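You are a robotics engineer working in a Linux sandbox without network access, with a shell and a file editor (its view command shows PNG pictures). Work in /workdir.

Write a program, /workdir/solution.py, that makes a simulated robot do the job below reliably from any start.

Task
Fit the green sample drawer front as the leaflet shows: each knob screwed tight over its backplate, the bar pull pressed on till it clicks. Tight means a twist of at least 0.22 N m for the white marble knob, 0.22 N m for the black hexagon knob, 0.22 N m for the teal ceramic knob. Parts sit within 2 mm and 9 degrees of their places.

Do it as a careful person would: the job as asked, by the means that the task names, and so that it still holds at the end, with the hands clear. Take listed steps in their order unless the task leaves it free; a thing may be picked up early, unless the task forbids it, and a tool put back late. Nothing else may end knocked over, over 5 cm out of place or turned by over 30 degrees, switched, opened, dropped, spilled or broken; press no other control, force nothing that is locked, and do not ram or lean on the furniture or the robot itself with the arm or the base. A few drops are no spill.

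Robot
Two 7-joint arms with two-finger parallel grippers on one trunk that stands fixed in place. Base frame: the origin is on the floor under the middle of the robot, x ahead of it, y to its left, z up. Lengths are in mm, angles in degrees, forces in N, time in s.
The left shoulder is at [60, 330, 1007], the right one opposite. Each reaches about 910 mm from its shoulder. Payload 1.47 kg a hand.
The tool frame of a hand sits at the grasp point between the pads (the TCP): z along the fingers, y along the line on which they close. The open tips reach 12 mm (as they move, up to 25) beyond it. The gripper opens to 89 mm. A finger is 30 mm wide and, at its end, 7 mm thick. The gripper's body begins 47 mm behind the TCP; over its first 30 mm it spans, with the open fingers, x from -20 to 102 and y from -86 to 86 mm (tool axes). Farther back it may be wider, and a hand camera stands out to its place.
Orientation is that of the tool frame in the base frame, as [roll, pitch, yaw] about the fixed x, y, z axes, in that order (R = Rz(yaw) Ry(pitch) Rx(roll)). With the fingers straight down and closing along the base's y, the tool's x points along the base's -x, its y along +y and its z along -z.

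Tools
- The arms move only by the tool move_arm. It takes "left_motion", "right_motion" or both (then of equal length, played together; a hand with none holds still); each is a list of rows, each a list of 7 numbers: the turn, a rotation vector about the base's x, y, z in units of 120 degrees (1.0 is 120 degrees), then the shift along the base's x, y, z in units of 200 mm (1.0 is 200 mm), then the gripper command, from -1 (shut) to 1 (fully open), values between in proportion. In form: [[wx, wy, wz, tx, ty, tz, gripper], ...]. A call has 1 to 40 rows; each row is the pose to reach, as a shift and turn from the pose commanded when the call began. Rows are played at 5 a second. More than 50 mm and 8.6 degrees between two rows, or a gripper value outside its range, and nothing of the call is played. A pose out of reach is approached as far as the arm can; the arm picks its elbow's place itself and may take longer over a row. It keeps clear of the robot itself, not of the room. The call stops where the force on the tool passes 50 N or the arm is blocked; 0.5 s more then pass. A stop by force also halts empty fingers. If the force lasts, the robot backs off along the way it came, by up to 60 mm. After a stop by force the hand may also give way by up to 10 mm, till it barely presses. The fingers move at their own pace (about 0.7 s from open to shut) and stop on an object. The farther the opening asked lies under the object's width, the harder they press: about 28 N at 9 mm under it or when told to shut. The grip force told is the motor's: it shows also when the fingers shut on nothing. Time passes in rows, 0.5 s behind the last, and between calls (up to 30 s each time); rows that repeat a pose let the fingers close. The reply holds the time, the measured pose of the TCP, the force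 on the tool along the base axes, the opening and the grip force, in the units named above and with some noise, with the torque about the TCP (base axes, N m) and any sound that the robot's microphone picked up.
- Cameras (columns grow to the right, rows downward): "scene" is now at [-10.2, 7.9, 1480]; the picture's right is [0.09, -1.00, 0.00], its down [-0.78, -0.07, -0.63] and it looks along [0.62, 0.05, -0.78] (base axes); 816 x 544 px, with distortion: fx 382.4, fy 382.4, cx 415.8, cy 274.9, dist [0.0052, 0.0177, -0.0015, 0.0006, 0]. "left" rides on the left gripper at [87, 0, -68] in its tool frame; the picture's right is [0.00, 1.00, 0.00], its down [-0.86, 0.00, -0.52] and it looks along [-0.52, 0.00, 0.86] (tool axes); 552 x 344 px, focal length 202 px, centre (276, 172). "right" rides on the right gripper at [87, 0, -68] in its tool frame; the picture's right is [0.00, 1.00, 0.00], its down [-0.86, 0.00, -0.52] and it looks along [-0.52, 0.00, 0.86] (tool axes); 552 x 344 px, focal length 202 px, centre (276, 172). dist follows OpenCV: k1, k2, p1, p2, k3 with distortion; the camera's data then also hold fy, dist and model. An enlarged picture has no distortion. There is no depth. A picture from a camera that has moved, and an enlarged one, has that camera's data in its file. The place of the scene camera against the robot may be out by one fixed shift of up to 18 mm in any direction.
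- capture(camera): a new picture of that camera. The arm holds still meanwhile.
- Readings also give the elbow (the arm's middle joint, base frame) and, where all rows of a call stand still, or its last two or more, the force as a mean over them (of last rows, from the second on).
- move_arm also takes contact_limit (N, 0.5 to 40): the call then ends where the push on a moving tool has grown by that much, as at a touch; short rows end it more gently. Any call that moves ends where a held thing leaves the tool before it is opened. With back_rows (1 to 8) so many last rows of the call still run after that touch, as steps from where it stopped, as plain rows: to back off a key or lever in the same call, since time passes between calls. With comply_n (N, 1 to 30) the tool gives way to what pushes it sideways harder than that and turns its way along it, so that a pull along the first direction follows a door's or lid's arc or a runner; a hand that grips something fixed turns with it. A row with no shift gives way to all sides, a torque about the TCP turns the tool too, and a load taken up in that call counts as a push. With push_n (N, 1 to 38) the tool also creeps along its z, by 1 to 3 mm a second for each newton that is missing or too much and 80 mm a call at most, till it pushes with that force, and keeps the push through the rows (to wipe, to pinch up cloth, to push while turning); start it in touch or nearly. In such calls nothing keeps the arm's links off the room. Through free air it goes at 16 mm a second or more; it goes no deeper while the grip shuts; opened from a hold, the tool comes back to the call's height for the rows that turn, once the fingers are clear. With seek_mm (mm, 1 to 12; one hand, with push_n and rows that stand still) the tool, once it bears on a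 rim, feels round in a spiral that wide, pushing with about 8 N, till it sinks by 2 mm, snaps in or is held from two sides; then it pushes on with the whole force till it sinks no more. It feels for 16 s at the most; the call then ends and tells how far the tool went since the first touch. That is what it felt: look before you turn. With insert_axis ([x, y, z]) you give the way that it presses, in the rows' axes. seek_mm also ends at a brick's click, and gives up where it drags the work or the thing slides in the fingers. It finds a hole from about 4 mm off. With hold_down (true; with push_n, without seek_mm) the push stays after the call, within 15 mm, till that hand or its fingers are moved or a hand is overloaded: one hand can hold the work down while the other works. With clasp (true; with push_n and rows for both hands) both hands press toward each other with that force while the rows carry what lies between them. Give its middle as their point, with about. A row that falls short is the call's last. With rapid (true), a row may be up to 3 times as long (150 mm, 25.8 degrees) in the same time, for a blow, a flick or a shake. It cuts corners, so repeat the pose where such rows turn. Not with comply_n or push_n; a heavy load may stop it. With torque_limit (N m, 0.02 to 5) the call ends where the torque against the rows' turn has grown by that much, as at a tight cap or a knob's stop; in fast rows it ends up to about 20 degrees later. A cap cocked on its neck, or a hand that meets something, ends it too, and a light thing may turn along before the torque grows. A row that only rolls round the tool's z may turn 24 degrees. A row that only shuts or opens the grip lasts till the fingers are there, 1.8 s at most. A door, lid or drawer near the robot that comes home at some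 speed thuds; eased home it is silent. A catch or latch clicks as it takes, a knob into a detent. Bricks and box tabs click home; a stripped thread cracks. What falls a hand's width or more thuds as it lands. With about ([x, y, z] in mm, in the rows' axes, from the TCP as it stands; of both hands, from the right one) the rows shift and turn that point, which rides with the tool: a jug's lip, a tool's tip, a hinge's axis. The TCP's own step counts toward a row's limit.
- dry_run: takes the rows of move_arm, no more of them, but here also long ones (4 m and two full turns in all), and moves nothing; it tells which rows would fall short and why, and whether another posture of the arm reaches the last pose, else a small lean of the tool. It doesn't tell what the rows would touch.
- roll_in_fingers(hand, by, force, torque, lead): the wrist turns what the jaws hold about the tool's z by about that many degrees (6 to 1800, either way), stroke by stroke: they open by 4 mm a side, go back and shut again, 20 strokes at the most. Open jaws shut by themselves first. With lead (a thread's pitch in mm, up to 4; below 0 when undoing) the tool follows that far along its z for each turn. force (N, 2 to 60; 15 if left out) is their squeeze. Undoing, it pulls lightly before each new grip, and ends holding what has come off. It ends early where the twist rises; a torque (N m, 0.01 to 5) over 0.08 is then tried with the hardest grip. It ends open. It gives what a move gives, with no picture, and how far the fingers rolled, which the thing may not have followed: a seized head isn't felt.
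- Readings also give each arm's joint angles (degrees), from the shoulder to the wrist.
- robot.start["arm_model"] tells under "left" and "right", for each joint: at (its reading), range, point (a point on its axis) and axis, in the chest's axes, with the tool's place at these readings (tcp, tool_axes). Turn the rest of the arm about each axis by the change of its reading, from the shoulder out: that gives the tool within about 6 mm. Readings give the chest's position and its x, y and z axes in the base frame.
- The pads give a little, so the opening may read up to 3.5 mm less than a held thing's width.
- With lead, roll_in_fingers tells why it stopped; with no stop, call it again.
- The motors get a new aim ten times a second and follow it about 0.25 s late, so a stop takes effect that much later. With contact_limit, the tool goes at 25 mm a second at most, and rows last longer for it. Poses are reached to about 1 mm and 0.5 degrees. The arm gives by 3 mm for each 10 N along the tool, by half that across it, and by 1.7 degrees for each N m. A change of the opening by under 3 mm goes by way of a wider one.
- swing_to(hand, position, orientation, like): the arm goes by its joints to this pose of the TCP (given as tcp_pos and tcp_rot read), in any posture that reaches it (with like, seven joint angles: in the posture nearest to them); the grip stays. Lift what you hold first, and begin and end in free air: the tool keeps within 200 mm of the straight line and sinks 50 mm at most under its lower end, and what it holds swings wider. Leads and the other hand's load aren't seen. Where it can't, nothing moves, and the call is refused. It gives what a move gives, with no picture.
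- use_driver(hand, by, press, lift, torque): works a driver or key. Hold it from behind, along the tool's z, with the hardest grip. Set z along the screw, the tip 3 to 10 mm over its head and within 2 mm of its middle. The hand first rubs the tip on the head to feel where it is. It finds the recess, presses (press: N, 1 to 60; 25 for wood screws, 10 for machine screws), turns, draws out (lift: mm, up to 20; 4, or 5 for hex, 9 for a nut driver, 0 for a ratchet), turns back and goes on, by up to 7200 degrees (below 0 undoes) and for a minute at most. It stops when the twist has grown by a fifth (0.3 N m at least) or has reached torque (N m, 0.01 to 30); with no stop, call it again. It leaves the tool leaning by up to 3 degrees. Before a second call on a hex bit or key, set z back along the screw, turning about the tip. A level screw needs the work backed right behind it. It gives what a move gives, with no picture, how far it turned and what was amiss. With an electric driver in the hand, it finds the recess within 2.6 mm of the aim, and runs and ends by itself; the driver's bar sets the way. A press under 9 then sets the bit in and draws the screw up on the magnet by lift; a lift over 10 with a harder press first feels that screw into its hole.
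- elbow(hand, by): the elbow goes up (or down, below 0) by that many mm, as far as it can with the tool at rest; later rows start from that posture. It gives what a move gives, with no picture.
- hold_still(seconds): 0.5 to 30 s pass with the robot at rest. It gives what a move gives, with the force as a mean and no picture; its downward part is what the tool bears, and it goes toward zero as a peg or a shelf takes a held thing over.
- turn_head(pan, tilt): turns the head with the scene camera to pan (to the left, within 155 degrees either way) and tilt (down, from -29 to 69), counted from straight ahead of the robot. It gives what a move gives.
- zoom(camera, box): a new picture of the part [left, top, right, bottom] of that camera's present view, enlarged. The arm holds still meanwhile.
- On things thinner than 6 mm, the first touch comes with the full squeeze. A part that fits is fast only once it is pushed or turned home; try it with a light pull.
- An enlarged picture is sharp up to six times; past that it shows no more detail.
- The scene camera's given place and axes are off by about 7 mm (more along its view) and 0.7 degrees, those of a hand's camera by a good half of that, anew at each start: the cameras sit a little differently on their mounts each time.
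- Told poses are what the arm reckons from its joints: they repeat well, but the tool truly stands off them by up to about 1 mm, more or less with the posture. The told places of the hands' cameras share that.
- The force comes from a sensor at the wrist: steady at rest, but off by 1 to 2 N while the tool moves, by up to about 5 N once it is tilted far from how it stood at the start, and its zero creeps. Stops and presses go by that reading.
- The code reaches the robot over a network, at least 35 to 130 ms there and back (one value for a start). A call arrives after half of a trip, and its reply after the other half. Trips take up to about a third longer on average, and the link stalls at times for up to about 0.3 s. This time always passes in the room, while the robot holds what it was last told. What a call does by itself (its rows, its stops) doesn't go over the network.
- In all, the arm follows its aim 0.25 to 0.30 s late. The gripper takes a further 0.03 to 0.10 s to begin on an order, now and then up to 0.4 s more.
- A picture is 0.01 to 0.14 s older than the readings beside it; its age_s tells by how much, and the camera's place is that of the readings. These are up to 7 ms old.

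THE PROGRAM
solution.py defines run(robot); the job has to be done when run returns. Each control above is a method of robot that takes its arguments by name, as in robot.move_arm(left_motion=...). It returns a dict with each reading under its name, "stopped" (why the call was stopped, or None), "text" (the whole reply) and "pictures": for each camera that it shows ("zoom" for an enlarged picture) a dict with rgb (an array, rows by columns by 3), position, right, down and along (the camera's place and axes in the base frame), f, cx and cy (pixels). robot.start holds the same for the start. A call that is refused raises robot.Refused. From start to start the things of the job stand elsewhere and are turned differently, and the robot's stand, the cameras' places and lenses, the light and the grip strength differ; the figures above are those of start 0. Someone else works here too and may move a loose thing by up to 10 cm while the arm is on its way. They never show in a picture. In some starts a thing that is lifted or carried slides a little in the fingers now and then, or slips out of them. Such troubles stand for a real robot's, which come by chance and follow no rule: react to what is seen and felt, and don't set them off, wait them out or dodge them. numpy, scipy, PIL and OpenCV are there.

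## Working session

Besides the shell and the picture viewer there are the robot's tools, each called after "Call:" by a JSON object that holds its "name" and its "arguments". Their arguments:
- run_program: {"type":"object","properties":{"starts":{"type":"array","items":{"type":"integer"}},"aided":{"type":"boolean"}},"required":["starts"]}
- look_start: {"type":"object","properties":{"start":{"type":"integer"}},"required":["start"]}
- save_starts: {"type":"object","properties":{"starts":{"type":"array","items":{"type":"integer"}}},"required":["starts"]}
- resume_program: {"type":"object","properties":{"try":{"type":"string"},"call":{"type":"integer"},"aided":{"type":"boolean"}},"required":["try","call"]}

Start 0 reads:
time: 0.0
left_tcp_pos: [391.8, 247.0, 1071.4]
left_tcp_rot: [-180.0, 0.1, 180.0]
left_force: [0.0, 0.0, 0.0]
left_moment: [0.0, 0.0, 0.0]
left_opening: 88.9
left_finger_force: 0.0
left_joint angles: [64.7, -35.7, -36.7, 124.2, -20.5, 86.0, -145.0]
left_elbow: [30.1, 467.1, 1269.1]
right_tcp_pos: [468.6, -645.7, 982.6]
right_tcp_rot: [-180.0, 0.0, 180.0]
right_force: [0.0, 0.0, 0.0]
right_moment: [0.0, 0.0, 0.0]
right_opening: 88.9
right_finger_force: 0.0
right_joint angles: [-34.4, 8.3, -3.4, 104.2, 0.5, 67.4, 142.0]
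right_elbow: [135.9, -386.1, 1289.1]
chest position: [-0.0, -0.1, 1006.8]
chest axes: [[1.0, -0.0002, 0.0], [0.0002, 1.0, 0.0], [0.0, 0.0, 1.0]]
head pan, tilt: [4.9, 51.3]
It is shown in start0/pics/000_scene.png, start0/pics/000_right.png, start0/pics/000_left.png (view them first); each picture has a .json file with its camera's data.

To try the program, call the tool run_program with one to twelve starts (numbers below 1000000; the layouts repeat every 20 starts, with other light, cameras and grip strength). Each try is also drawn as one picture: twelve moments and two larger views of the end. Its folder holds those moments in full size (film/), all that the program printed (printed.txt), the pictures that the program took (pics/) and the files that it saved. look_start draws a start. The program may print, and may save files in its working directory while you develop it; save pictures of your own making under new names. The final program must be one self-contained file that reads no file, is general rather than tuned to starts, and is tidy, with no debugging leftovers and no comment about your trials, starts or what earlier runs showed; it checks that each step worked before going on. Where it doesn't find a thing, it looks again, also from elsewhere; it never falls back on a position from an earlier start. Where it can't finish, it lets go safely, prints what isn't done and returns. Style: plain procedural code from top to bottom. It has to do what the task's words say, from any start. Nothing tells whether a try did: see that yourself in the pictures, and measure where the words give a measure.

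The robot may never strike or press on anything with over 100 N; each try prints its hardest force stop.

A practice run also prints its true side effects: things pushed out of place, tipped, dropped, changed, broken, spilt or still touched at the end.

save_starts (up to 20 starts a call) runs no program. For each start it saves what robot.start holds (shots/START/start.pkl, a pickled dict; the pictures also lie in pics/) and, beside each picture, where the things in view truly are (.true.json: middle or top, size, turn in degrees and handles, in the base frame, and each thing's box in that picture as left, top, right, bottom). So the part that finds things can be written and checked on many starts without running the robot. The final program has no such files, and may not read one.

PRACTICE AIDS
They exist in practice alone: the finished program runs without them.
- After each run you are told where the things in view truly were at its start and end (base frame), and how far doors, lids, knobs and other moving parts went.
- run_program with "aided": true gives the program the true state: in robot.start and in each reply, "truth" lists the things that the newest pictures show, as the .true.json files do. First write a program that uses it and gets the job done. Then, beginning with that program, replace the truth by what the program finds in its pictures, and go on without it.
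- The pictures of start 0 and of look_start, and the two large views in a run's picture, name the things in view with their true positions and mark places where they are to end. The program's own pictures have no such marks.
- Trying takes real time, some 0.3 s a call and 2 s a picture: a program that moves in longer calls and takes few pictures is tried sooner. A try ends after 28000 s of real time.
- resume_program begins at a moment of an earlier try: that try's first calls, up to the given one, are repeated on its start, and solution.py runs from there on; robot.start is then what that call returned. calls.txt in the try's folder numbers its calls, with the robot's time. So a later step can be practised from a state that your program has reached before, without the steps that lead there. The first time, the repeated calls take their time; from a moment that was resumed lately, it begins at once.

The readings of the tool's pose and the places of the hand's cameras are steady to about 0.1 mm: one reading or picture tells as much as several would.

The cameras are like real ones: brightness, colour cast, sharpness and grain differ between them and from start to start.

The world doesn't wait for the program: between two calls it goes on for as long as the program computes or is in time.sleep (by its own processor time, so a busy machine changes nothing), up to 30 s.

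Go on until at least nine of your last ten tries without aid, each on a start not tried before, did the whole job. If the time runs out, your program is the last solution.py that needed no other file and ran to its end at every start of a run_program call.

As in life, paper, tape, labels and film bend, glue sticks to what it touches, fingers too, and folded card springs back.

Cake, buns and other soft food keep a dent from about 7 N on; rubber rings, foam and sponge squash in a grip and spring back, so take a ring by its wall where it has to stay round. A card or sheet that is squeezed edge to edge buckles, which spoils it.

```bash
cd /workdir; ls -laR . | head -50; for f in start0/pics/*.json; do echo $f; cat $f; echo; done; nproc; python3 -V
```

```text
.:
total 16
drwxr-xr-x  4 agent agent 4096 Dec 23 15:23 .
drwxr-xr-x 22 root  root  4096 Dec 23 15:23 ..
drwxr-xr-x  2 agent agent 4096 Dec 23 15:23 pics
drwxr-xr-x  3 agent agent 4096 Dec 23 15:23 start0

./pics:
total 8
drwxr-xr-x 2 agent agent 4096 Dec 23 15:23 .
drwxr-xr-x 4 agent agent 4096 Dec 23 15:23 ..

./start0:
total 12
drwxr-xr-x 3 agent agent 4096 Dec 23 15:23 .
drwxr-xr-x 4 agent agent 4096 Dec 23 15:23 ..
drwxr-xr-x 2 agent agent 4096 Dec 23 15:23 pics

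./start0/pics:
total 1152
drwxr-xr-x 2 agent agent   4096 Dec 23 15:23 .
drwxr-xr-x 3 agent agent   4096 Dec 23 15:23 ..
-rw-r--r-- 1 agent agent    192 Jan  1  1970 000_left.json
-rw-r--r-- 1 agent agent 267499 Jan  1  1970 000_left.png
-rw-r--r-- 1 agent agent    194 Jan  1  1970 000_right.json
-rw-r--r-- 1 agent agent 218356 Jan  1  1970 000_right.png
-rw-r--r-- 1 agent agent    272 Jan  1  1970 000_scene.json
-rw-r--r-- 1 agent agent 665787 Jan  1  1970 000_scene.png
start0/pics/000_left.json
{"position": [304.4, 246.3, 1138.8], "right": [0.0008, 1.0, 0.0017], "down": [0.8556, -0.0015, 0.5176], "along": [0.5176, 0.0011, -0.8556], "f": 202.4, "cx": 276.0, "cy": 172.0, "age_s": 0.11}
start0/pics/000_right.json
{"position": [381.2, -646.0, 1050.0], "right": [0.0004, 1.0, 0.0009], "down": [0.8563, -0.0008, 0.5164], "along": [0.5164, 0.0006, -0.8563], "f": 202.4, "cx": 276.0, "cy": 172.0, "age_s": 0.084}
start0/pics/000_scene.json
{"position": [-10.2, 7.9, 1480.0], "right": [0.0856, -0.9963, 0.0], "down": [-0.7774, -0.0668, -0.6255], "along": [0.6232, 0.0536, -0.7803], "f": 382.4, "cx": 415.8, "cy": 274.9, "fy": 382.4, "dist": [0.0052, 0.0177, -0.0015, 0.0006, 0], "model": "radial", "age_s": 0.091}
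2
Python 3.13.15
```

View /workdir/start0/pics/000_scene.png

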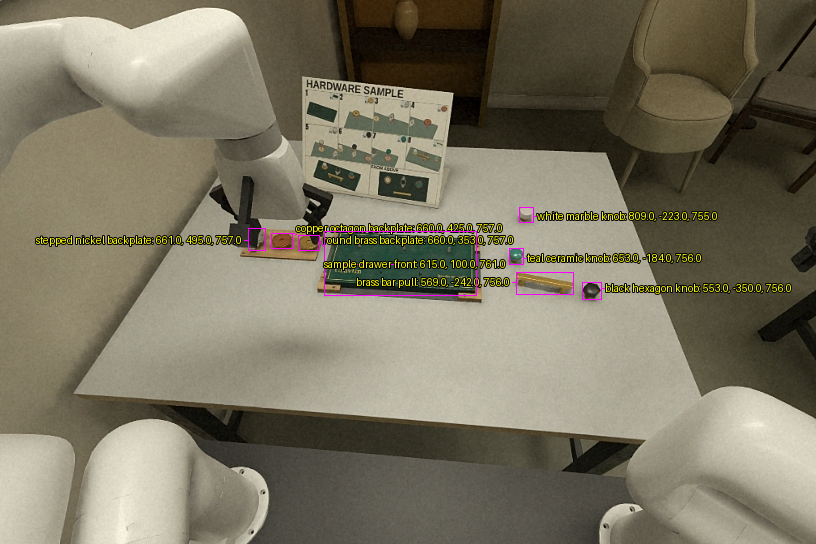

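View /workdir/start0/pics/000_right.png

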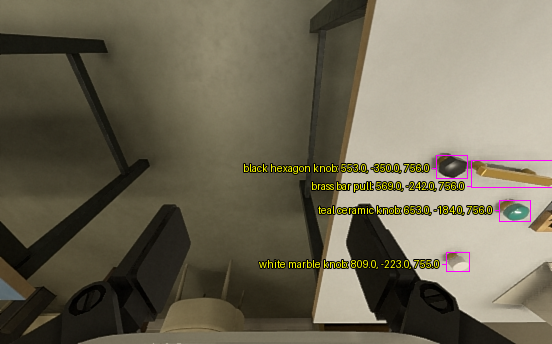

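View /workdir/start0/pics/000_left.png

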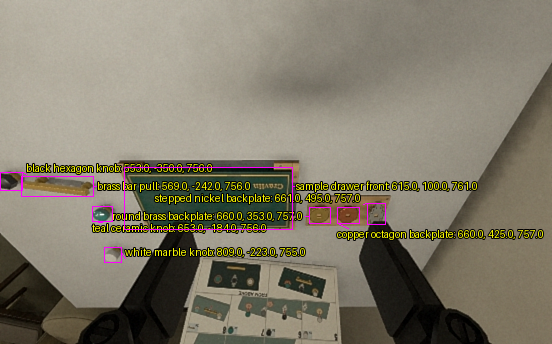

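Call:
{"name": "save_starts", "arguments": {"starts": [0,1,2,3,4,5,6,7,8,9,10,11,12,13,14,15,16,17,18,19]}}

```text
shots/0: start.pkl, pics/000_scene.true.json, pics/000_right.true.json, pics/000_left.true.json
shots/1: start.pkl, pics/000_scene.true.json, pics/000_right.true.json, pics/000_left.true.json
shots/2: start.pkl, pics/000_scene.true.json, pics/000_right.true.json, pics/000_left.true.json
shots/3: start.pkl, pics/000_scene.true.json, pics/000_right.true.json, pics/000_left.true.json
shots/4: start.pkl, pics/000_scene.true.json, pics/000_right.true.json, pics/000_left.true.json
shots/5: start.pkl, pics/000_scene.true.json, pics/000_right.true.json, pics/000_left.true.json
shots/6: start.pkl, pics/000_scene.true.json, pics/000_right.true.json, pics/000_left.true.json
shots/7: start.pkl, pics/000_scene.true.json, pics/000_right.true.json, pics/000_left.true.json
shots/8: start.pkl, pics/000_scene.true.json, pics/000_right.true.json, pics/000_left.true.json
shots/9: start.pkl, pics/000_scene.true.json, pics/000_right.true.json, pics/000_left.true.json
shots/10: start.pkl, pics/000_scene.true.json, pics/000_right.true.json, pics/000_left.true.json
shots/11: start.pkl, pics/000_scene.true.json, pics/000_right.true.json, pics/000_left.true.json
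shots/12: start.pkl, pics/000_scene.true.json, pics/000_right.true.json, pics/000_left.true.json
shots/13: start.pkl, pics/000_scene.true.json, pics/000_right.true.json, pics/000_left.true.json
shots/14: start.pkl, pics/000_scene.true.json, pics/000_right.true.json, pics/000_left.true.json
shots/15: start.pkl, pics/000_scene.true.json, pics/000_right.true.json, pics/000_left.true.json
shots/16: start.pkl, pics/000_scene.true.json, pics/000_right.true.json, pics/000_left.true.json
shots/17: start.pkl, pics/000_scene.true.json, pics/000_right.true.json, pics/000_left.true.json
shots/18: start.pkl, pics/000_scene.true.json, pics/000_right.true.json, pics/000_left.true.json
shots/19: start.pkl, pics/000_scene.true.json, pics/000_right.true.json, pics/000_left.true.json
```

```bash
cd /workdir; ls -R shots/0; cat shots/0/pics/000_scene.true.json; python3 -c "
import pickle
s=pickle.load(open('shots/0/start.pkl','rb'))
for k,v in s.items():
    if k=='pictures':
        for c,p in v.items(): print(c,{a:(b.shape if hasattr(b,'shape') and b.ndim==3 else b) for a,b in p.items()})
    else: print(k,':',v)
"
```

```text
shots/0:
pics
start.pkl

shots/0/pics:
000_left.json
000_left.png
000_left.true.json
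000_right.json
000_right.png
000_right.true.json
000_scene.json
000_scene.png
000_scene.true.json
{"time_s": 0.0, "things": [{"name": "round brass backplate", "centre": [660.0, 353.0, 757.0], "size": [52.0, 52.0, 5.0], "yaw": -90.0, "tilt": 0, "foot_top_z": [755.0, 760.0], "box": [298, 235, 319, 250]}, {"name": "stepped nickel backplate", "centre": [661.0, 495.0, 757.0], "size": [40.0, 76.0, 5.0], "yaw": -87.0, "tilt": 0, "foot_top_z": [755.0, 760.0], "box": [248, 228, 265, 250]}, {"name": "copper octagon backplate", "centre": [660.0, 425.0, 757.0], "size": [50.0, 50.0, 5.0], "yaw": -90.0, "tilt": 0, "foot_top_z": [755.0, 760.0], "box": [271, 233, 292, 248]}, {"name": "white marble knob", "centre": [809.0, -223.0, 755.0], "size": [34.0, 34.0, 31.0], "yaw": -97.0, "tilt": 0, "foot_top_z": [740.0, 771.0], "box": [519, 207, 533, 222]}, {"name": "black hexagon knob", "centre": [553.0, -350.0, 756.0], "size": [37.0, 32.0, 32.0], "yaw": 46.0, "tilt": 0, "foot_top_z": [740.0, 772.0], "box": [582, 282, 601, 299]}, {"name": "teal ceramic knob", "centre": [653.0, -184.0, 756.0], "size": [35.0, 35.0, 33.0], "yaw": -51.0, "tilt": 0, "foot_top_z": [740.0, 773.0], "box": [509, 248, 523, 264]}, {"name": "brass bar pull", "centre": [569.0, -242.0, 756.0], "size": [130.0, 16.0, 33.0], "yaw": -100.0, "tilt": 0, "foot_top_z": [740.0, 773.0], "box": [516, 272, 573, 294]}, {"name": "sample drawer front", "centre": [615.0, 100.0, 761.0], "size": [360.0, 170.0, 38.0], "yaw": -90.0, "tilt": 0, "foot_top_z": [742.0, 779.0], "box": [324, 231, 476, 295]}]}stopped : None
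text : time: 0.0
left_tcp_pos: [391.8, 247.0, 1071.4]
left_tcp_rot: [-180.0, 0.1, 180.0]
left_force: [0.0, 0.0, 0.0]
left_moment: [0.0, 0.0, 0.0]
left_opening: 88.9
left_finger_force: 0.0
left_joint angles: [64.7, -35.7, -36.7, 124.2, -20.5, 86.0, -145.0]
left_elbow: [30.1, 467.1, 1269.1]
right_tcp_pos: [468.6, -645.7, 982.6]
right_tcp_rot: [-180.0, 0.0, 180.0]
right_force: [0.0, 0.0, 0.0]
right_moment: [0.0, 0.0, 0.0]
right_opening: 88.9
right_finger_force: 0.0
right_joint angles: [-34.4, 8.3, -3.4, 104.2, 0.5, 67.4, 142.0]
right_elbow: [135.9, -386.1, 1289.1]
chest position: [-0.0, -0.1, 1006.8]
chest axes: [[1.0, -0.0002, 0.0], [0.0002, 1.0, 0.0], [0.0, 0.0, 1.0]]
head pan, tilt: [4.9, 51.3]
time : 0.0
left_tcp_pos : [391.8, 247.0, 1071.4]
left_tcp_rot : [-180.0, 0.1, 180.0]
left_force : [0.0, 0.0, 0.0]
left_moment : [0.0, 0.0, 0.0]
left_opening : 88.9
left_finger_force : 0.0
left_joint angles : [64.7, -35.7, -36.7, 124.2, -20.5, 86.0, -145.0]
left_elbow : [30.1, 467.1, 1269.1]
right_tcp_pos : [468.6, -645.7, 982.6]
right_tcp_rot : [-180.0, 0.0, 180.0]
right_force : [0.0, 0.0, 0.0]
right_moment : [0.0, 0.0, 0.0]
right_opening : 88.9
right_finger_force : 0.0
right_joint angles : [-34.4, 8.3, -3.4, 104.2, 0.5, 67.4, 142.0]
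right_elbow : [135.9, -386.1, 1289.1]
chest position : [-0.0, -0.1, 1006.8]
chest axes : [[1.0, -0.0002, 0.0], [0.0002, 1.0, 0.0], [0.0, 0.0, 1.0]]
head pan, tilt : [4.9, 51.3]
scene {'position': array([ -10.2,    7.9, 1480. ]), 'right': array([ 0.0856, -0.9963,  0.    ]), 'down': array([-0.7774, -0.0668, -0.6255]), 'along': array([ 0.6232,  0.0536, -0.7803]), 'f': 382.4, 'cx': 415.8, 'cy': 274.9, 'fy': 382.4, 'dist': array([ 0.0052,  0.0177, -0.0015,  0.0006,  0.    ]), 'model': 'radial', 'age_s': 0.091, 'rgb': (544, 816, 3)}
right {'position': array([ 381.2, -646. , 1050. ]), 'right': array([4.e-04, 1.e+00, 9.e-04]), 'down': array([ 8.563e-01, -8.000e-04,  5.164e-01]), 'along': array([ 5.164e-01,  6.000e-04, -8.563e-01]), 'f': 202.4, 'cx': 276.0, 'cy': 172.0, 'age_s': 0.084, 'rgb': (344, 552, 3)}
left {'position': array([ 304.4,  246.3, 1138.8]), 'right': array([8.0e-04, 1.0e+00, 1.7e-03]), 'down': array([ 0.8556, -0.0015,  0.5176]), 'along': array([ 0.5176,  0.0011, -0.8556]), 'f': 202.4, 'cx': 276.0, 'cy': 172.0, 'age_s': 0.11, 'rgb': (344, 552, 3)}
arm_model : {'left': {'at': [64.66, -35.72, -36.65, 124.17, -20.5, 86.04, -145.01], 'range': [[-175.0, 175.0], [-116.0, 118.0], [-175.0, 175.0], [-3.0, 181.0], [-175.0, 175.0], [-95.0, 178.0], [-175.0, 175.0]], 'point': [[60.0, 330.0, 0.0], [60.0, 330.0, 0.0], [-13.2, 484.6, 237.9], [29.7, 467.1, 262.5], [329.3, 290.5, 311.5], [329.3, 290.5, 311.5], [391.7, 247.0, 214.5]], 'axis': [[0.0, 0.0, -1.0], [0.9038, 0.428, 0.0], [0.2499, -0.5277, -0.8119], [0.5177, 0.7814, -0.3485], [-0.8174, 0.572, 0.0685], [0.5734, 0.8192, 0.001], [-0.0011, -0.0004, 1.0]], 'slides': [False, False, False, False, False, False, False], 'tcp': [391.8, 247.0, 64.7], 'tool_axes': [[-1.0, 0.0001, -0.0011], [0.0001, 1.0, 0.0004], [0.0011, 0.0004, -1.0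]]}, 'right': {'at': [-34.43, 8.35, -3.42, 104.23, 0.52, 67.44, 141.97], 'range': [[-175.0, 175.0], [-116.0, 118.0], [-175.0, 175.0], [-3.0, 181.0], [-175.0, 175.0], [-95.0, 178.0], [-175.0, 175.0]], 'point': [[60.0, -330.0, 0.0], [60.0, -330.0, 0.0], [95.1, -354.1, 289.9], [136.1, -386.0, 282.3], [409.1, -598.5, 222.4], [409.1, -598.5, 222.4], [469.0, -645.3, 125.4]], 'axis': [[0.0, 0.0, 1.0], [0.5654, 0.8248, 0.0], [0.1198, -0.0821, 0.9894], [0.6131, 0.79, -0.0087], [0.7275, -0.5688, -0.3837], [0.6158, 0.7879, -0.0003], [-0.0002, -0.0003, -1.0]], 'slides': [False, False, False, False, False, False, False], 'tcp': [469.0, -645.4, -24.4], 'tool_axes': [[-1.0, -0.0002, 0.0002], [-0.0002, 1.0, -0.0003], [-0.0002, -0.0003, -1.0]]}}
```

```bash
cd /workdir; python3 -c "
import pickle,json
for i in range(20):
    s=pickle.load(open(f'shots/{i}/start.pkl','rb'))
    print('---',i,s['left_tcp_pos'],s['left_tcp_rot'],s['right_tcp_pos'],s['right_tcp_rot'],s['head pan, tilt'],s['chest position'], s['pictures']['scene']['position'],s['pictures']['scene']['f'],s['pictures']['left']['f'])
    for t in json.load(open(f'shots/{i}/pics/000_scene.true.json'))['things']:
        print('   ',t['name'],t['centre'],t['size'],t['yaw'],t['tilt'],t['foot_top_z'])
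"
python3 -c "
from PIL import Image
for k in range(0,20,4):
    W=Image.new('RGB',(1632,1088))
    for j in range(4):
        W.paste(Image.open(f'/workdir/shots/{k+j}/pics/000_scene.png'),((j%2)*816,(j//2)*544))
    W.save(f'/tmp/m{k}.png')
"
```

```text
--- 0 [391.8, 247.0, 1071.4] [-180.0, 0.1, 180.0] [468.6, -645.7, 982.6] [-180.0, 0.0, 180.0] [4.9, 51.3] [-0.0, -0.1, 1006.8] [ -10.2    7.9 1480. ] 382.4 202.4
    round brass backplate [660.0, 353.0, 757.0] [52.0, 52.0, 5.0] -90.0 0 [755.0, 760.0]
    stepped nickel backplate [661.0, 495.0, 757.0] [40.0, 76.0, 5.0] -87.0 0 [755.0, 760.0]
    copper octagon backplate [660.0, 425.0, 757.0] [50.0, 50.0, 5.0] -90.0 0 [755.0, 760.0]
    white marble knob [809.0, -223.0, 755.0] [34.0, 34.0, 31.0] -97.0 0 [740.0, 771.0]
    black hexagon knob [553.0, -350.0, 756.0] [37.0, 32.0, 32.0] 46.0 0 [740.0, 772.0]
    teal ceramic knob [653.0, -184.0, 756.0] [35.0, 35.0, 33.0] -51.0 0 [740.0, 773.0]
    brass bar pull [569.0, -242.0, 756.0] [130.0, 16.0, 33.0] -100.0 0 [740.0, 773.0]
    sample drawer front [615.0, 100.0, 761.0] [360.0, 170.0, 38.0] -90.0 0 [742.0, 779.0]
--- 1 [285.2, 518.7, 1067.5] [-180.0, 0.0, 180.0] [396.7, -238.2, 1083.3] [180.0, 0.0, 180.0] [2.5, 50.6] [0.2, 0.1, 1006.9] [  -9.     4.  1481.2] 385.3 202.4
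    round brass backplate [660.0, 253.0, 757.0] [52.0, 52.0, 5.0] -90.0 0 [755.0, 760.0]
    stepped nickel backplate [654.0, 403.0, 757.0] [40.0, 76.0, 5.0] -93.0 0 [755.0, 760.0]
    copper octagon backplate [661.0, 324.0, 757.0] [50.0, 50.0, 5.0] -95.0 0 [755.0, 760.0]
    white marble knob [632.0, -368.0, 755.0] [34.0, 34.0, 31.0] -128.0 0 [740.0, 771.0]
    black hexagon knob [569.0, -461.0, 756.0] [37.0, 32.0, 32.0] 12.0 0 [740.0, 772.0]
    teal ceramic knob [662.0, -297.0, 756.0] [35.0, 35.0, 33.0] -61.0 0 [740.0, 773.0]
    brass bar pull [496.0, -272.0, 756.0] [130.0, 16.0, 33.0] 131.0 0 [740.0, 773.0]
--- 2 [345.6, 610.8, 1021.0] [180.0, 0.0, 179.9] [436.5, -155.2, 1037.2] [-180.0, 0.0, 179.9] [-1.3, 48.0] [0.1, -0.0, 1007.1] [  -5.8   -2.2 1485.4] 403.9 202.4
    round brass backplate [710.0, 303.0, 757.0] [52.0, 52.0, 5.0] -90.0 0 [755.0, 760.0]
    stepped nickel backplate [710.0, 447.0, 757.0] [40.0, 76.0, 5.0] -90.0 0 [755.0, 760.0]
    copper octagon backplate [710.0, 375.0, 757.0] [50.0, 50.0, 5.0] -90.0 0 [755.0, 760.0]
    white marble knob [835.0, -291.0, 755.0] [34.0, 34.0, 31.0] -128.0 0 [740.0, 771.0]
    black hexagon knob [656.0, -348.0, 756.0] [37.0, 32.0, 32.0] 71.0 0 [740.0, 772.0]
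    teal ceramic knob [817.0, -168.0, 756.0] [35.0, 35.0, 33.0] -103.0 0 [740.0, 773.0]
    brass bar pull [579.0, -288.0, 756.0] [130.0, 16.0, 33.0] -75.0 0 [740.0, 773.0]
    sample drawer front [665.0, 50.0, 761.0] [360.0, 170.0, 38.0] -90.0 0 [742.0, 779.0]
--- 3 [286.4, 660.8, 1065.6] [179.9, 0.0, -180.0] [405.2, -532.0, 1068.3] [-180.0, -0.1, -179.9] [15.2, 48.7] [-0.0, 0.0, 1007.1] [  -9.9   25.  1484.2] 380.9 202.4
    round brass backplate [660.0, 403.0, 757.0] [52.0, 52.0, 5.0] -90.0 0 [755.0, 760.0]
    stepped nickel backplate [659.0, 543.0, 757.0] [40.0, 76.0, 5.0] -85.0 0 [755.0, 760.0]
    copper octagon backplate [660.0, 475.0, 757.0] [50.0, 50.0, 5.0] -90.0 0 [755.0, 760.0]
    white marble knob [648.0, -190.0, 755.0] [34.0, 34.0, 31.0] -118.0 0 [740.0, 771.0]
    black hexagon knob [550.0, -232.0, 756.0] [37.0, 32.0, 32.0] -50.0 0 [740.0, 772.0]
    teal ceramic knob [653.0, -108.0, 756.0] [35.0, 35.0, 33.0] -93.0 0 [740.0, 773.0]
    brass bar pull [467.0, -137.0, 756.0] [130.0, 16.0, 33.0] -58.0 0 [740.0, 773.0]
--- 4 [315.8, 638.4, 1038.1] [-180.0, 0.0, 180.0] [433.7, -161.8, 1069.9] [-179.9, 0.1, -180.0] [4.6, 39.2] [-0.1, 0.2, 1007.0] [   3.4    8.5 1500.9] 311.8 202.4
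    round brass backplate [660.0, 353.0, 757.0] [52.0, 52.0, 5.0] -90.0 0 [755.0, 760.0]
    stepped nickel backplate [664.0, 495.0, 757.0] [40.0, 76.0, 5.0] -91.0 0 [755.0, 760.0]
    copper octagon backplate [661.0, 430.0, 757.0] [50.0, 50.0, 5.0] -91.0 0 [755.0, 760.0]
    white marble knob [718.0, -241.0, 755.0] [34.0, 34.0, 31.0] -156.0 0 [740.0, 771.0]
    black hexagon knob [588.0, -397.0, 756.0] [37.0, 32.0, 32.0] -62.0 0 [740.0, 772.0]
    teal ceramic knob [574.0, -192.0, 756.0] [35.0, 35.0, 33.0] -123.0 0 [740.0, 773.0]
    brass bar pull [483.0, -101.0, 756.0] [130.0, 16.0, 33.0] -77.0 0 [740.0, 773.0]
    sample drawer front [615.0, 100.0, 761.0] [360.0, 170.0, 38.0] -90.0 0 [742.0, 779.0]
--- 5 [470.8, 252.2, 1016.8] [180.0, 0.1, 180.0] [363.0, -146.5, 1083.0] [180.0, 0.0, 180.0] [-0.2, 51.1] [0.0, -0.1, 1007.0] [-9.5000e+00 -3.0000e-01  1.4803e+03] 315.0 202.4
    round brass backplate [610.0, 303.0, 757.0] [52.0, 52.0, 5.0] -90.0 0 [755.0, 760.0]
    stepped nickel backplate [611.0, 444.0, 757.0] [40.0, 76.0, 5.0] -94.0 0 [755.0, 760.0]
    copper octagon backplate [610.0, 375.0, 757.0] [50.0, 50.0, 5.0] -90.0 0 [755.0, 760.0]
    white marble knob [528.0, -338.0, 755.0] [34.0, 34.0, 31.0] -79.0 0 [740.0, 771.0]
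    black hexagon knob [749.0, -349.0, 756.0] [37.0, 32.0, 32.0] -3.0 0 [740.0, 772.0]
    teal ceramic knob [617.0, -252.0, 756.0] [35.0, 35.0, 33.0] -112.0 0 [740.0, 773.0]
    brass bar pull [406.0, -200.0, 756.0] [130.0, 16.0, 33.0] -79.0 0 [740.0, 773.0]
    sample drawer front [565.0, 50.0, 761.0] [360.0, 170.0, 38.0] -90.0 0 [742.0, 779.0]
--- 6 [457.1, 236.9, 1050.1] [180.0, 0.0, 179.9] [462.1, -213.8, 1003.0] [-180.0, 0.0, 180.0] [-1.1, 52.7] [0.0, -0.0, 1007.0] [ -11.8   -1.7 1477.7] 409.2 202.4
    round brass backplate [660.0, 253.0, 757.0] [52.0, 52.0, 5.0] -90.0 0 [755.0, 760.0]
    stepped nickel backplate [664.0, 391.0, 757.0] [40.0, 76.0, 5.0] -92.0 0 [755.0, 760.0]
    copper octagon backplate [660.0, 325.0, 757.0] [50.0, 50.0, 5.0] -90.0 0 [755.0, 760.0]
    white marble knob [656.0, -322.0, 755.0] [34.0, 34.0, 31.0] -117.0 0 [740.0, 771.0]
    black hexagon knob [584.0, -390.0, 756.0] [37.0, 32.0, 32.0] -123.0 0 [740.0, 772.0]
    teal ceramic knob [694.0, -235.0, 756.0] [35.0, 35.0, 33.0] 116.0 0 [740.0, 773.0]
    brass bar pull [444.0, -233.0, 756.0] [130.0, 16.0, 33.0] -129.0 0 [740.0, 773.0]
    sample drawer front [615.0, 0.0, 761.0] [360.0, 170.0, 38.0] -90.0 0 [742.0, 779.0]
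--- 7 [425.1, 182.7, 1054.7] [180.0, 0.0, -180.0] [443.1, -133.3, 995.5] [-180.0, 0.0, -180.0] [9.0, 52.6] [-0.0, -0.0, 1006.9] [ -12.7   14.2 1477.9] 401.1 202.4
    round brass backplate [660.0, 303.0, 757.0] [52.0, 52.0, 5.0] -90.0 0 [755.0, 760.0]
    stepped nickel backplate [660.0, 443.0, 757.0] [40.0, 76.0, 5.0] -89.0 0 [755.0, 760.0]
    copper octagon backplate [660.0, 375.0, 757.0] [50.0, 50.0, 5.0] -90.0 0 [755.0, 760.0]
    white marble knob [755.0, -171.0, 755.0] [34.0, 34.0, 31.0] -79.0 0 [740.0, 771.0]
    black hexagon knob [566.0, -270.0, 756.0] [37.0, 32.0, 32.0] 82.0 0 [740.0, 772.0]
    teal ceramic knob [774.0, -105.0, 756.0] [35.0, 35.0, 33.0] -96.0 0 [740.0, 773.0]
    brass bar pull [519.0, -207.0, 756.0] [130.0, 16.0, 33.0] 173.0 0 [740.0, 773.0]
    sample drawer front [615.0, 50.0, 761.0] [360.0, 170.0, 38.0] -90.0 0 [742.0, 779.0]
--- 8 [494.4, 345.6, 1032.2] [-180.0, 0.1, 180.0] [381.3, -569.1, 1065.5] [180.0, 0.0, 179.9] [4.0, 52.2] [-0.1, -0.2, 1007.2] [ -11.4    6.4 1478.5] 352.8 202.4
    round brass backplate [660.0, 353.0, 757.0] [52.0, 52.0, 5.0] -90.0 0 [755.0, 760.0]
    stepped nickel backplate [659.0, 502.0, 757.0] [40.0, 76.0, 5.0] -91.0 0 [755.0, 760.0]
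    copper octagon backplate [660.0, 425.0, 757.0] [50.0, 50.0, 5.0] -90.0 0 [755.0, 760.0]
    white marble knob [773.0, -198.0, 755.0] [34.0, 34.0, 31.0] -69.0 0 [740.0, 771.0]
    black hexagon knob [577.0, -394.0, 756.0] [37.0, 32.0, 32.0] 145.0 0 [740.0, 772.0]
    teal ceramic knob [647.0, -191.0, 756.0] [35.0, 35.0, 33.0] -80.0 0 [740.0, 773.0]
    brass bar pull [494.0, -148.0, 756.0] [130.0, 16.0, 33.0] -46.0 0 [740.0, 773.0]
    sample drawer front [615.0, 100.0, 761.0] [360.0, 170.0, 38.0] -90.0 0 [742.0, 779.0]
--- 9 [444.7, 296.2, 1018.9] [-180.0, 0.0, -180.0] [379.1, -572.1, 1090.6] [-180.0, 0.0, 179.9] [7.4, 50.1] [0.2, -0.1, 1007.1] [  -9.1   12.  1481.9] 389.7 202.4
    round brass backplate [660.0, 353.0, 757.0] [52.0, 52.0, 5.0] -90.0 0 [755.0, 760.0]
    stepped nickel backplate [655.0, 495.0, 757.0] [40.0, 76.0, 5.0] -77.0 0 [755.0, 760.0]
    copper octagon backplate [660.0, 425.0, 757.0] [50.0, 50.0, 5.0] -90.0 0 [755.0, 760.0]
    white marble knob [753.0, -238.0, 755.0] [34.0, 34.0, 31.0] -61.0 0 [740.0, 771.0]
    black hexagon knob [750.0, -331.0, 756.0] [37.0, 32.0, 32.0] -118.0 0 [740.0, 772.0]
    teal ceramic knob [769.0, -52.0, 756.0] [35.0, 35.0, 33.0] 49.0 0 [740.0, 773.0]
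    brass bar pull [567.0, -214.0, 756.0] [130.0, 16.0, 33.0] -56.0 0 [740.0, 773.0]
    sample drawer front [615.0, 100.0, 761.0] [360.0, 170.0, 38.0] -90.0 0 [742.0, 779.0]
--- 10 [315.4, 638.5, 1054.9] [-180.0, -0.2, 179.9] [479.7, -630.4, 991.8] [-180.0, 0.0, -180.0] [20.2, 47.1] [-0.1, -0.1, 1007.2] [ -10.6   33.5 1487. ] 328.7 202.4
    round brass backplate [660.0, 353.0, 757.0] [52.0, 52.0, 5.0] -90.0 0 [755.0, 760.0]
    stepped nickel backplate [652.0, 504.0, 757.0] [40.0, 76.0, 5.0] -92.0 0 [755.0, 760.0]
    copper octagon backplate [660.0, 425.0, 757.0] [50.0, 50.0, 5.0] -90.0 0 [755.0, 760.0]
    white marble knob [781.0, -185.0, 755.0] [34.0, 34.0, 31.0] -117.0 0 [740.0, 771.0]
    black hexagon knob [579.0, -255.0, 756.0] [37.0, 32.0, 32.0] 52.0 0 [740.0, 772.0]
    teal ceramic knob [652.0, -205.0, 756.0] [35.0, 35.0, 33.0] 37.0 0 [740.0, 773.0]
    brass bar pull [467.0, -236.0, 756.0] [130.0, 16.0, 33.0] 54.0 0 [740.0, 773.0]
--- 11 [540.1, 202.8, 987.2] [180.0, 0.1, 180.0] [353.6, -602.2, 1084.1] [-180.0, 0.0, -179.9] [-3.3, 49.2] [-0.1, 0.0, 1007.2] [  -7.4   -5.4 1483.3] 313.9 202.4
    round brass backplate [710.0, 253.0, 757.0] [52.0, 52.0, 5.0] -90.0 0 [755.0, 760.0]
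    stepped nickel backplate [712.0, 401.0, 757.0] [40.0, 76.0, 5.0] -87.0 0 [755.0, 760.0]
    copper octagon backplate [710.0, 325.0, 757.0] [50.0, 50.0, 5.0] -90.0 0 [755.0, 760.0]
    white marble knob [808.0, -352.0, 755.0] [34.0, 34.0, 31.0] -107.0 0 [740.0, 771.0]
    black hexagon knob [628.0, -294.0, 756.0] [37.0, 32.0, 32.0] -121.0 0 [740.0, 772.0]
    teal ceramic knob [775.0, -245.0, 756.0] [35.0, 35.0, 33.0] -128.0 0 [740.0, 773.0]
    brass bar pull [508.0, -278.0, 756.0] [130.0, 16.0, 33.0] -25.0 0 [740.0, 773.0]
    sample drawer front [665.0, 0.0, 761.0] [360.0, 170.0, 38.0] -90.0 0 [742.0, 779.0]
--- 12 [453.9, 279.7, 1000.4] [-180.0, 0.0, 180.0] [448.7, -113.2, 1048.4] [-180.0, 0.0, 180.0] [1.4, 50.1] [-0.1, -0.0, 1006.8] [  -8.3    2.3 1482. ] 310.9 202.4
    round brass backplate [612.0, 404.0, 757.0] [52.0, 52.0, 5.0] -92.0 0 [755.0, 760.0]
    stepped nickel backplate [613.0, 552.0, 757.0] [40.0, 76.0, 5.0] -90.0 0 [755.0, 760.0]
    copper octagon backplate [610.0, 475.0, 757.0] [50.0, 50.0, 5.0] -90.0 0 [755.0, 760.0]
    white marble knob [765.0, -62.0, 755.0] [34.0, 34.0, 31.0] -128.0 0 [740.0, 771.0]
    black hexagon knob [582.0, -329.0, 756.0] [37.0, 32.0, 32.0] 129.0 0 [740.0, 772.0]
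    teal ceramic knob [654.0, -134.0, 756.0] [35.0, 35.0, 33.0] -79.0 0 [740.0, 773.0]
    brass bar pull [467.0, -178.0, 756.0] [130.0, 16.0, 33.0] -58.0 0 [740.0, 773.0]
    sample drawer front [565.0, 150.0, 761.0] [360.0, 170.0, 38.0] -90.0 0 [742.0, 779.0]
--- 13 [411.6, 211.3, 1033.2] [-180.0, 0.0, 179.9] [432.7, -164.2, 1026.1] [179.9, 0.0, 180.0] [0.6, 51.6] [-0.1, 0.1, 1007.1] [-1.0300e+01  1.0000e+00  1.4795e+03] 415.0 202.4
    round brass backplate [610.0, 303.0, 757.0] [52.0, 52.0, 5.0] -90.0 0 [755.0, 760.0]
    stepped nickel backplate [610.0, 447.0, 757.0] [40.0, 76.0, 5.0] -90.0 0 [755.0, 760.0]
    copper octagon backplate [610.0, 375.0, 757.0] [50.0, 50.0, 5.0] -90.0 0 [755.0, 760.0]
    white marble knob [695.0, -178.0, 755.0] [34.0, 34.0, 31.0] 9.0 0 [740.0, 771.0]
    black hexagon knob [564.0, -382.0, 756.0] [37.0, 32.0, 32.0] -76.0 0 [740.0, 772.0]
    teal ceramic knob [517.0, -227.0, 756.0] [35.0, 35.0, 33.0] -98.0 0 [740.0, 773.0]
    brass bar pull [440.0, -250.0, 756.0] [130.0, 16.0, 33.0] -106.0 0 [740.0, 773.0]
    sample drawer front [565.0, 50.0, 761.0] [360.0, 170.0, 38.0] -90.0 0 [742.0, 779.0]
--- 14 [260.5, 544.6, 1065.9] [-180.0, 0.0, 180.0] [461.4, -654.7, 1044.7] [180.0, 0.0, 180.0] [1.7, 44.7] [-0.0, 0.1, 1007.0] [  -1.8    3.  1491.1] 358.1 202.4
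    round brass backplate [660.0, 303.0, 757.0] [52.0, 52.0, 5.0] -90.0 0 [755.0, 760.0]
    stepped nickel backplate [660.0, 448.0, 757.0] [40.0, 76.0, 5.0] -89.0 0 [755.0, 760.0]
    copper octagon backplate [660.0, 375.0, 757.0] [50.0, 50.0, 5.0] -90.0 0 [755.0, 760.0]
    white marble knob [593.0, -207.0, 755.0] [34.0, 34.0, 31.0] -113.0 0 [740.0, 771.0]
    black hexagon knob [752.0, -274.0, 756.0] [37.0, 32.0, 32.0] -163.0 0 [740.0, 772.0]
    teal ceramic knob [665.0, -253.0, 756.0] [35.0, 35.0, 33.0] -177.0 0 [740.0, 773.0]
    brass bar pull [499.0, -230.0, 756.0] [130.0, 16.0, 33.0] -113.0 0 [740.0, 773.0]
--- 15 [403.0, 228.6, 1031.8] [-180.0, 0.0, -180.0] [563.2, -266.0, 983.8] [180.0, 0.0, 179.9] [4.9, 51.8] [-0.0, 0.1, 1007.1] [ -10.8    7.9 1479.2] 389.7 202.4
    round brass backplate [610.0, 303.0, 757.0] [52.0, 52.0, 5.0] -90.0 0 [755.0, 760.0]
    stepped nickel backplate [599.0, 445.0, 757.0] [40.0, 76.0, 5.0] -84.0 0 [755.0, 760.0]
    copper octagon backplate [610.0, 375.0, 757.0] [50.0, 50.0, 5.0] -90.0 0 [755.0, 760.0]
    white marble knob [632.0, -289.0, 755.0] [34.0, 34.0, 31.0] -86.0 0 [740.0, 771.0]
    black hexagon knob [535.0, -346.0, 756.0] [37.0, 32.0, 32.0] -64.0 0 [740.0, 772.0]
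    teal ceramic knob [753.0, -152.0, 756.0] [35.0, 35.0, 33.0] -148.0 0 [740.0, 773.0]
    brass bar pull [450.0, -234.0, 756.0] [130.0, 16.0, 33.0] -92.0 0 [740.0, 773.0]
    sample drawer front [565.0, 50.0, 761.0] [360.0, 170.0, 38.0] -90.0 0 [742.0, 779.0]
--- 16 [443.6, 131.3, 1026.8] [-180.0, 0.0, -180.0] [500.7, -307.5, 998.0] [180.0, 0.0, -180.0] [-4.2, 50.3] [-0.1, -0.1, 1007.1] [  -8.7   -6.9 1481.7] 362.0 202.4
    round brass backplate [610.0, 203.0, 757.0] [52.0, 52.0, 5.0] -90.0 0 [755.0, 760.0]
    stepped nickel backplate [610.0, 347.0, 757.0] [40.0, 76.0, 5.0] -90.0 0 [755.0, 760.0]
    copper octagon backplate [610.0, 275.0, 757.0] [50.0, 50.0, 5.0] -90.0 0 [755.0, 760.0]
    white marble knob [560.0, -331.0, 755.0] [34.0, 34.0, 31.0] 103.0 0 [740.0, 771.0]
    black hexagon knob [732.0, -389.0, 756.0] [37.0, 32.0, 32.0] -159.0 0 [740.0, 772.0]
    teal ceramic knob [683.0, -314.0, 756.0] [35.0, 35.0, 33.0] 25.0 0 [740.0, 773.0]
    brass bar pull [477.0, -339.0, 756.0] [130.0, 16.0, 33.0] -56.0 0 [740.0, 773.0]
    sample drawer front [565.0, -50.0, 761.0] [360.0, 170.0, 38.0] -90.0 0 [742.0, 779.0]
--- 17 [321.6, 633.2, 988.0] [180.0, 0.0, 179.9] [453.4, -93.5, 1025.1] [179.9, 0.1, 180.0] [3.2, 47.0] [0.1, 0.0, 1006.9] [  -4.6    5.3 1487. ] 327.2 202.4
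    round brass backplate [712.0, 355.0, 757.0] [52.0, 52.0, 5.0] -91.0 0 [755.0, 760.0]
    stepped nickel backplate [710.0, 498.0, 757.0] [40.0, 76.0, 5.0] -89.0 0 [755.0, 760.0]
    copper octagon backplate [710.0, 425.0, 757.0] [50.0, 50.0, 5.0] -90.0 0 [755.0, 760.0]
    white marble knob [692.0, -268.0, 755.0] [34.0, 34.0, 31.0] -90.0 0 [740.0, 771.0]
    black hexagon knob [747.0, -293.0, 756.0] [37.0, 32.0, 32.0] 101.0 0 [740.0, 772.0]
    teal ceramic knob [678.0, -189.0, 756.0] [35.0, 35.0, 33.0] -105.0 0 [740.0, 773.0]
    brass bar pull [621.0, -209.0, 756.0] [130.0, 16.0, 33.0] -85.0 0 [740.0, 773.0]
    sample drawer front [665.0, 100.0, 761.0] [360.0, 170.0, 38.0] -90.0 0 [742.0, 779.0]
--- 18 [431.3, 166.9, 1006.1] [-180.0, 0.0, 179.9] [452.9, -665.0, 1029.5] [-180.0, 0.0, 179.9] [5.0, 51.4] [0.1, -0.0, 1007.1] [ -10.3    8.  1479.9] 361.3 202.4
    round brass backplate [660.0, 303.0, 757.0] [52.0, 52.0, 5.0] -90.0 0 [755.0, 760.0]
    stepped nickel backplate [664.0, 447.0, 757.0] [40.0, 76.0, 5.0] -89.0 0 [755.0, 760.0]
    copper octagon backplate [660.0, 375.0, 757.0] [50.0, 50.0, 5.0] -90.0 0 [755.0, 760.0]
    white marble knob [650.0, -285.0, 755.0] [34.0, 34.0, 31.0] -104.0 0 [740.0, 771.0]
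    black hexagon knob [765.0, -332.0, 756.0] [37.0, 32.0, 32.0] 109.0 0 [740.0, 772.0]
    teal ceramic knob [716.0, -247.0, 756.0] [35.0, 35.0, 33.0] -23.0 0 [740.0, 773.0]
    brass bar pull [485.0, -255.0, 756.0] [130.0, 16.0, 33.0] -76.0 0 [740.0, 773.0]
    sample drawer front [615.0, 50.0, 761.0] [360.0, 170.0, 38.0] -90.0 0 [742.0, 779.0]
--- 19 [325.7, 629.6, 1086.0] [-180.0, 0.0, -180.0] [469.6, -644.4, 996.8] [180.0, 0.0, -180.0] [6.5, 51.9] [0.2, -0.0, 1007.1] [ -11.2   10.3 1479. ] 311.9 202.4
    round brass backplate [660.0, 353.0, 757.0] [52.0, 52.0, 5.0] -90.0 0 [755.0, 760.0]
    stepped nickel backplate [660.0, 497.0, 757.0] [40.0, 76.0, 5.0] -88.0 0 [755.0, 760.0]
    copper octagon backplate [660.0, 425.0, 757.0] [50.0, 50.0, 5.0] -90.0 0 [755.0, 760.0]
    white marble knob [660.0, -235.0, 755.0] [34.0, 34.0, 31.0] 118.0 0 [740.0, 771.0]
    black hexagon knob [551.0, -364.0, 756.0] [37.0, 32.0, 32.0] -63.0 0 [740.0, 772.0]
    teal ceramic knob [664.0, -142.0, 756.0] [35.0, 35.0, 33.0] -84.0 0 [740.0, 773.0]
    brass bar pull [515.0, -226.0, 756.0] [130.0, 16.0, 33.0] -106.0 0 [740.0, 773.0]
```

View /tmp/m0.png

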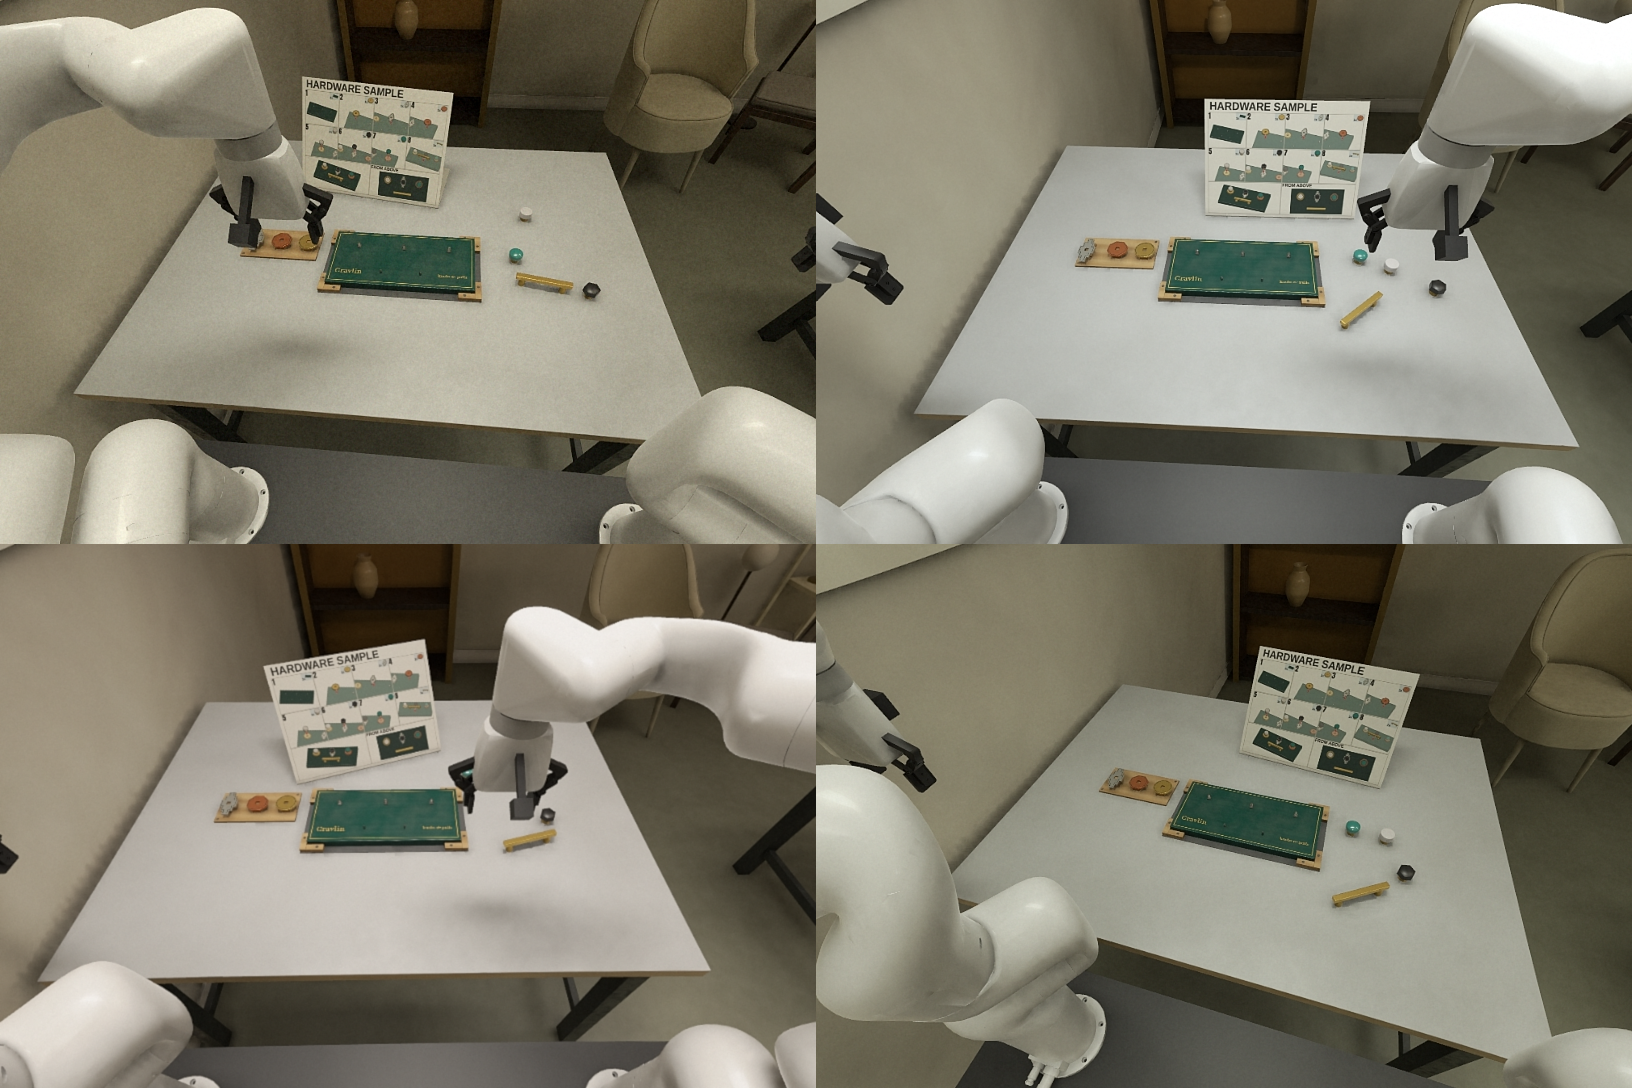

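View /tmp/m4.png

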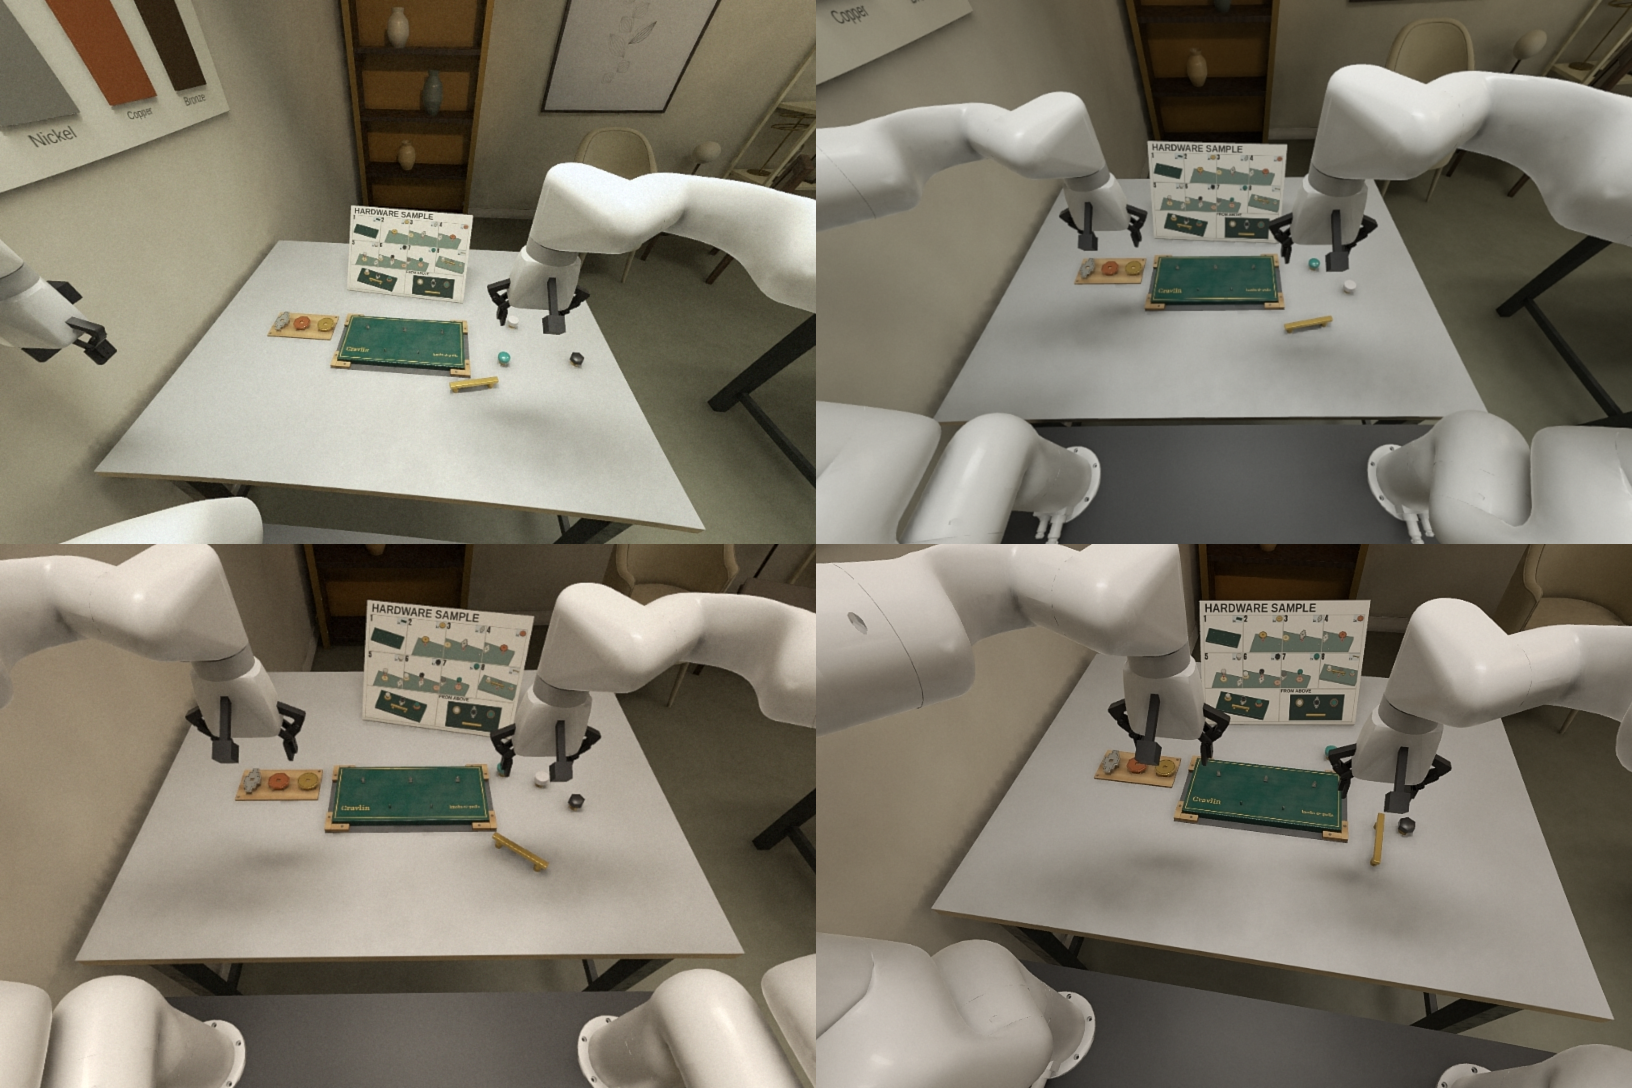

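```bash
cd /workdir; cat > solution.py <<'E'
import numpy as np
def run(robot):
    s=robot.start
    print(s['text'])
    r=robot.zoom(camera='scene',box=[1200-816,90,1380-816,225])
    print(r['text'], {k:v for k,v in r['pictures']['zoom'].items() if k!='rgb'}, r['pictures']['zoom']['rgb'].shape)
    r=robot.zoom(camera='scene',box=[385,105,475,165])
    r=robot.zoom(camera='scene',box=[465,105,555,165])
    r=robot.zoom(camera='scene',box=[385,140,475,200])
    r=robot.zoom(camera='scene',box=[465,140,555,200])
    r=robot.zoom(camera='scene',box=[385,170,475,230])
    r=robot.zoom(camera='scene',box=[465,170,555,230])
    r=robot.zoom(camera='scene',box=[335,210,515,330])
    r=robot.zoom(camera='scene',box=[250,220,350,287])
    r=robot.zoom(camera='scene',box=[510,240,650,334])
    print(r['text'], {k:v for k,v in r['pictures']['zoom'].items() if k!='rgb'}, r['pictures']['zoom']['rgb'].shape)
E
```

```text
(no output)
```

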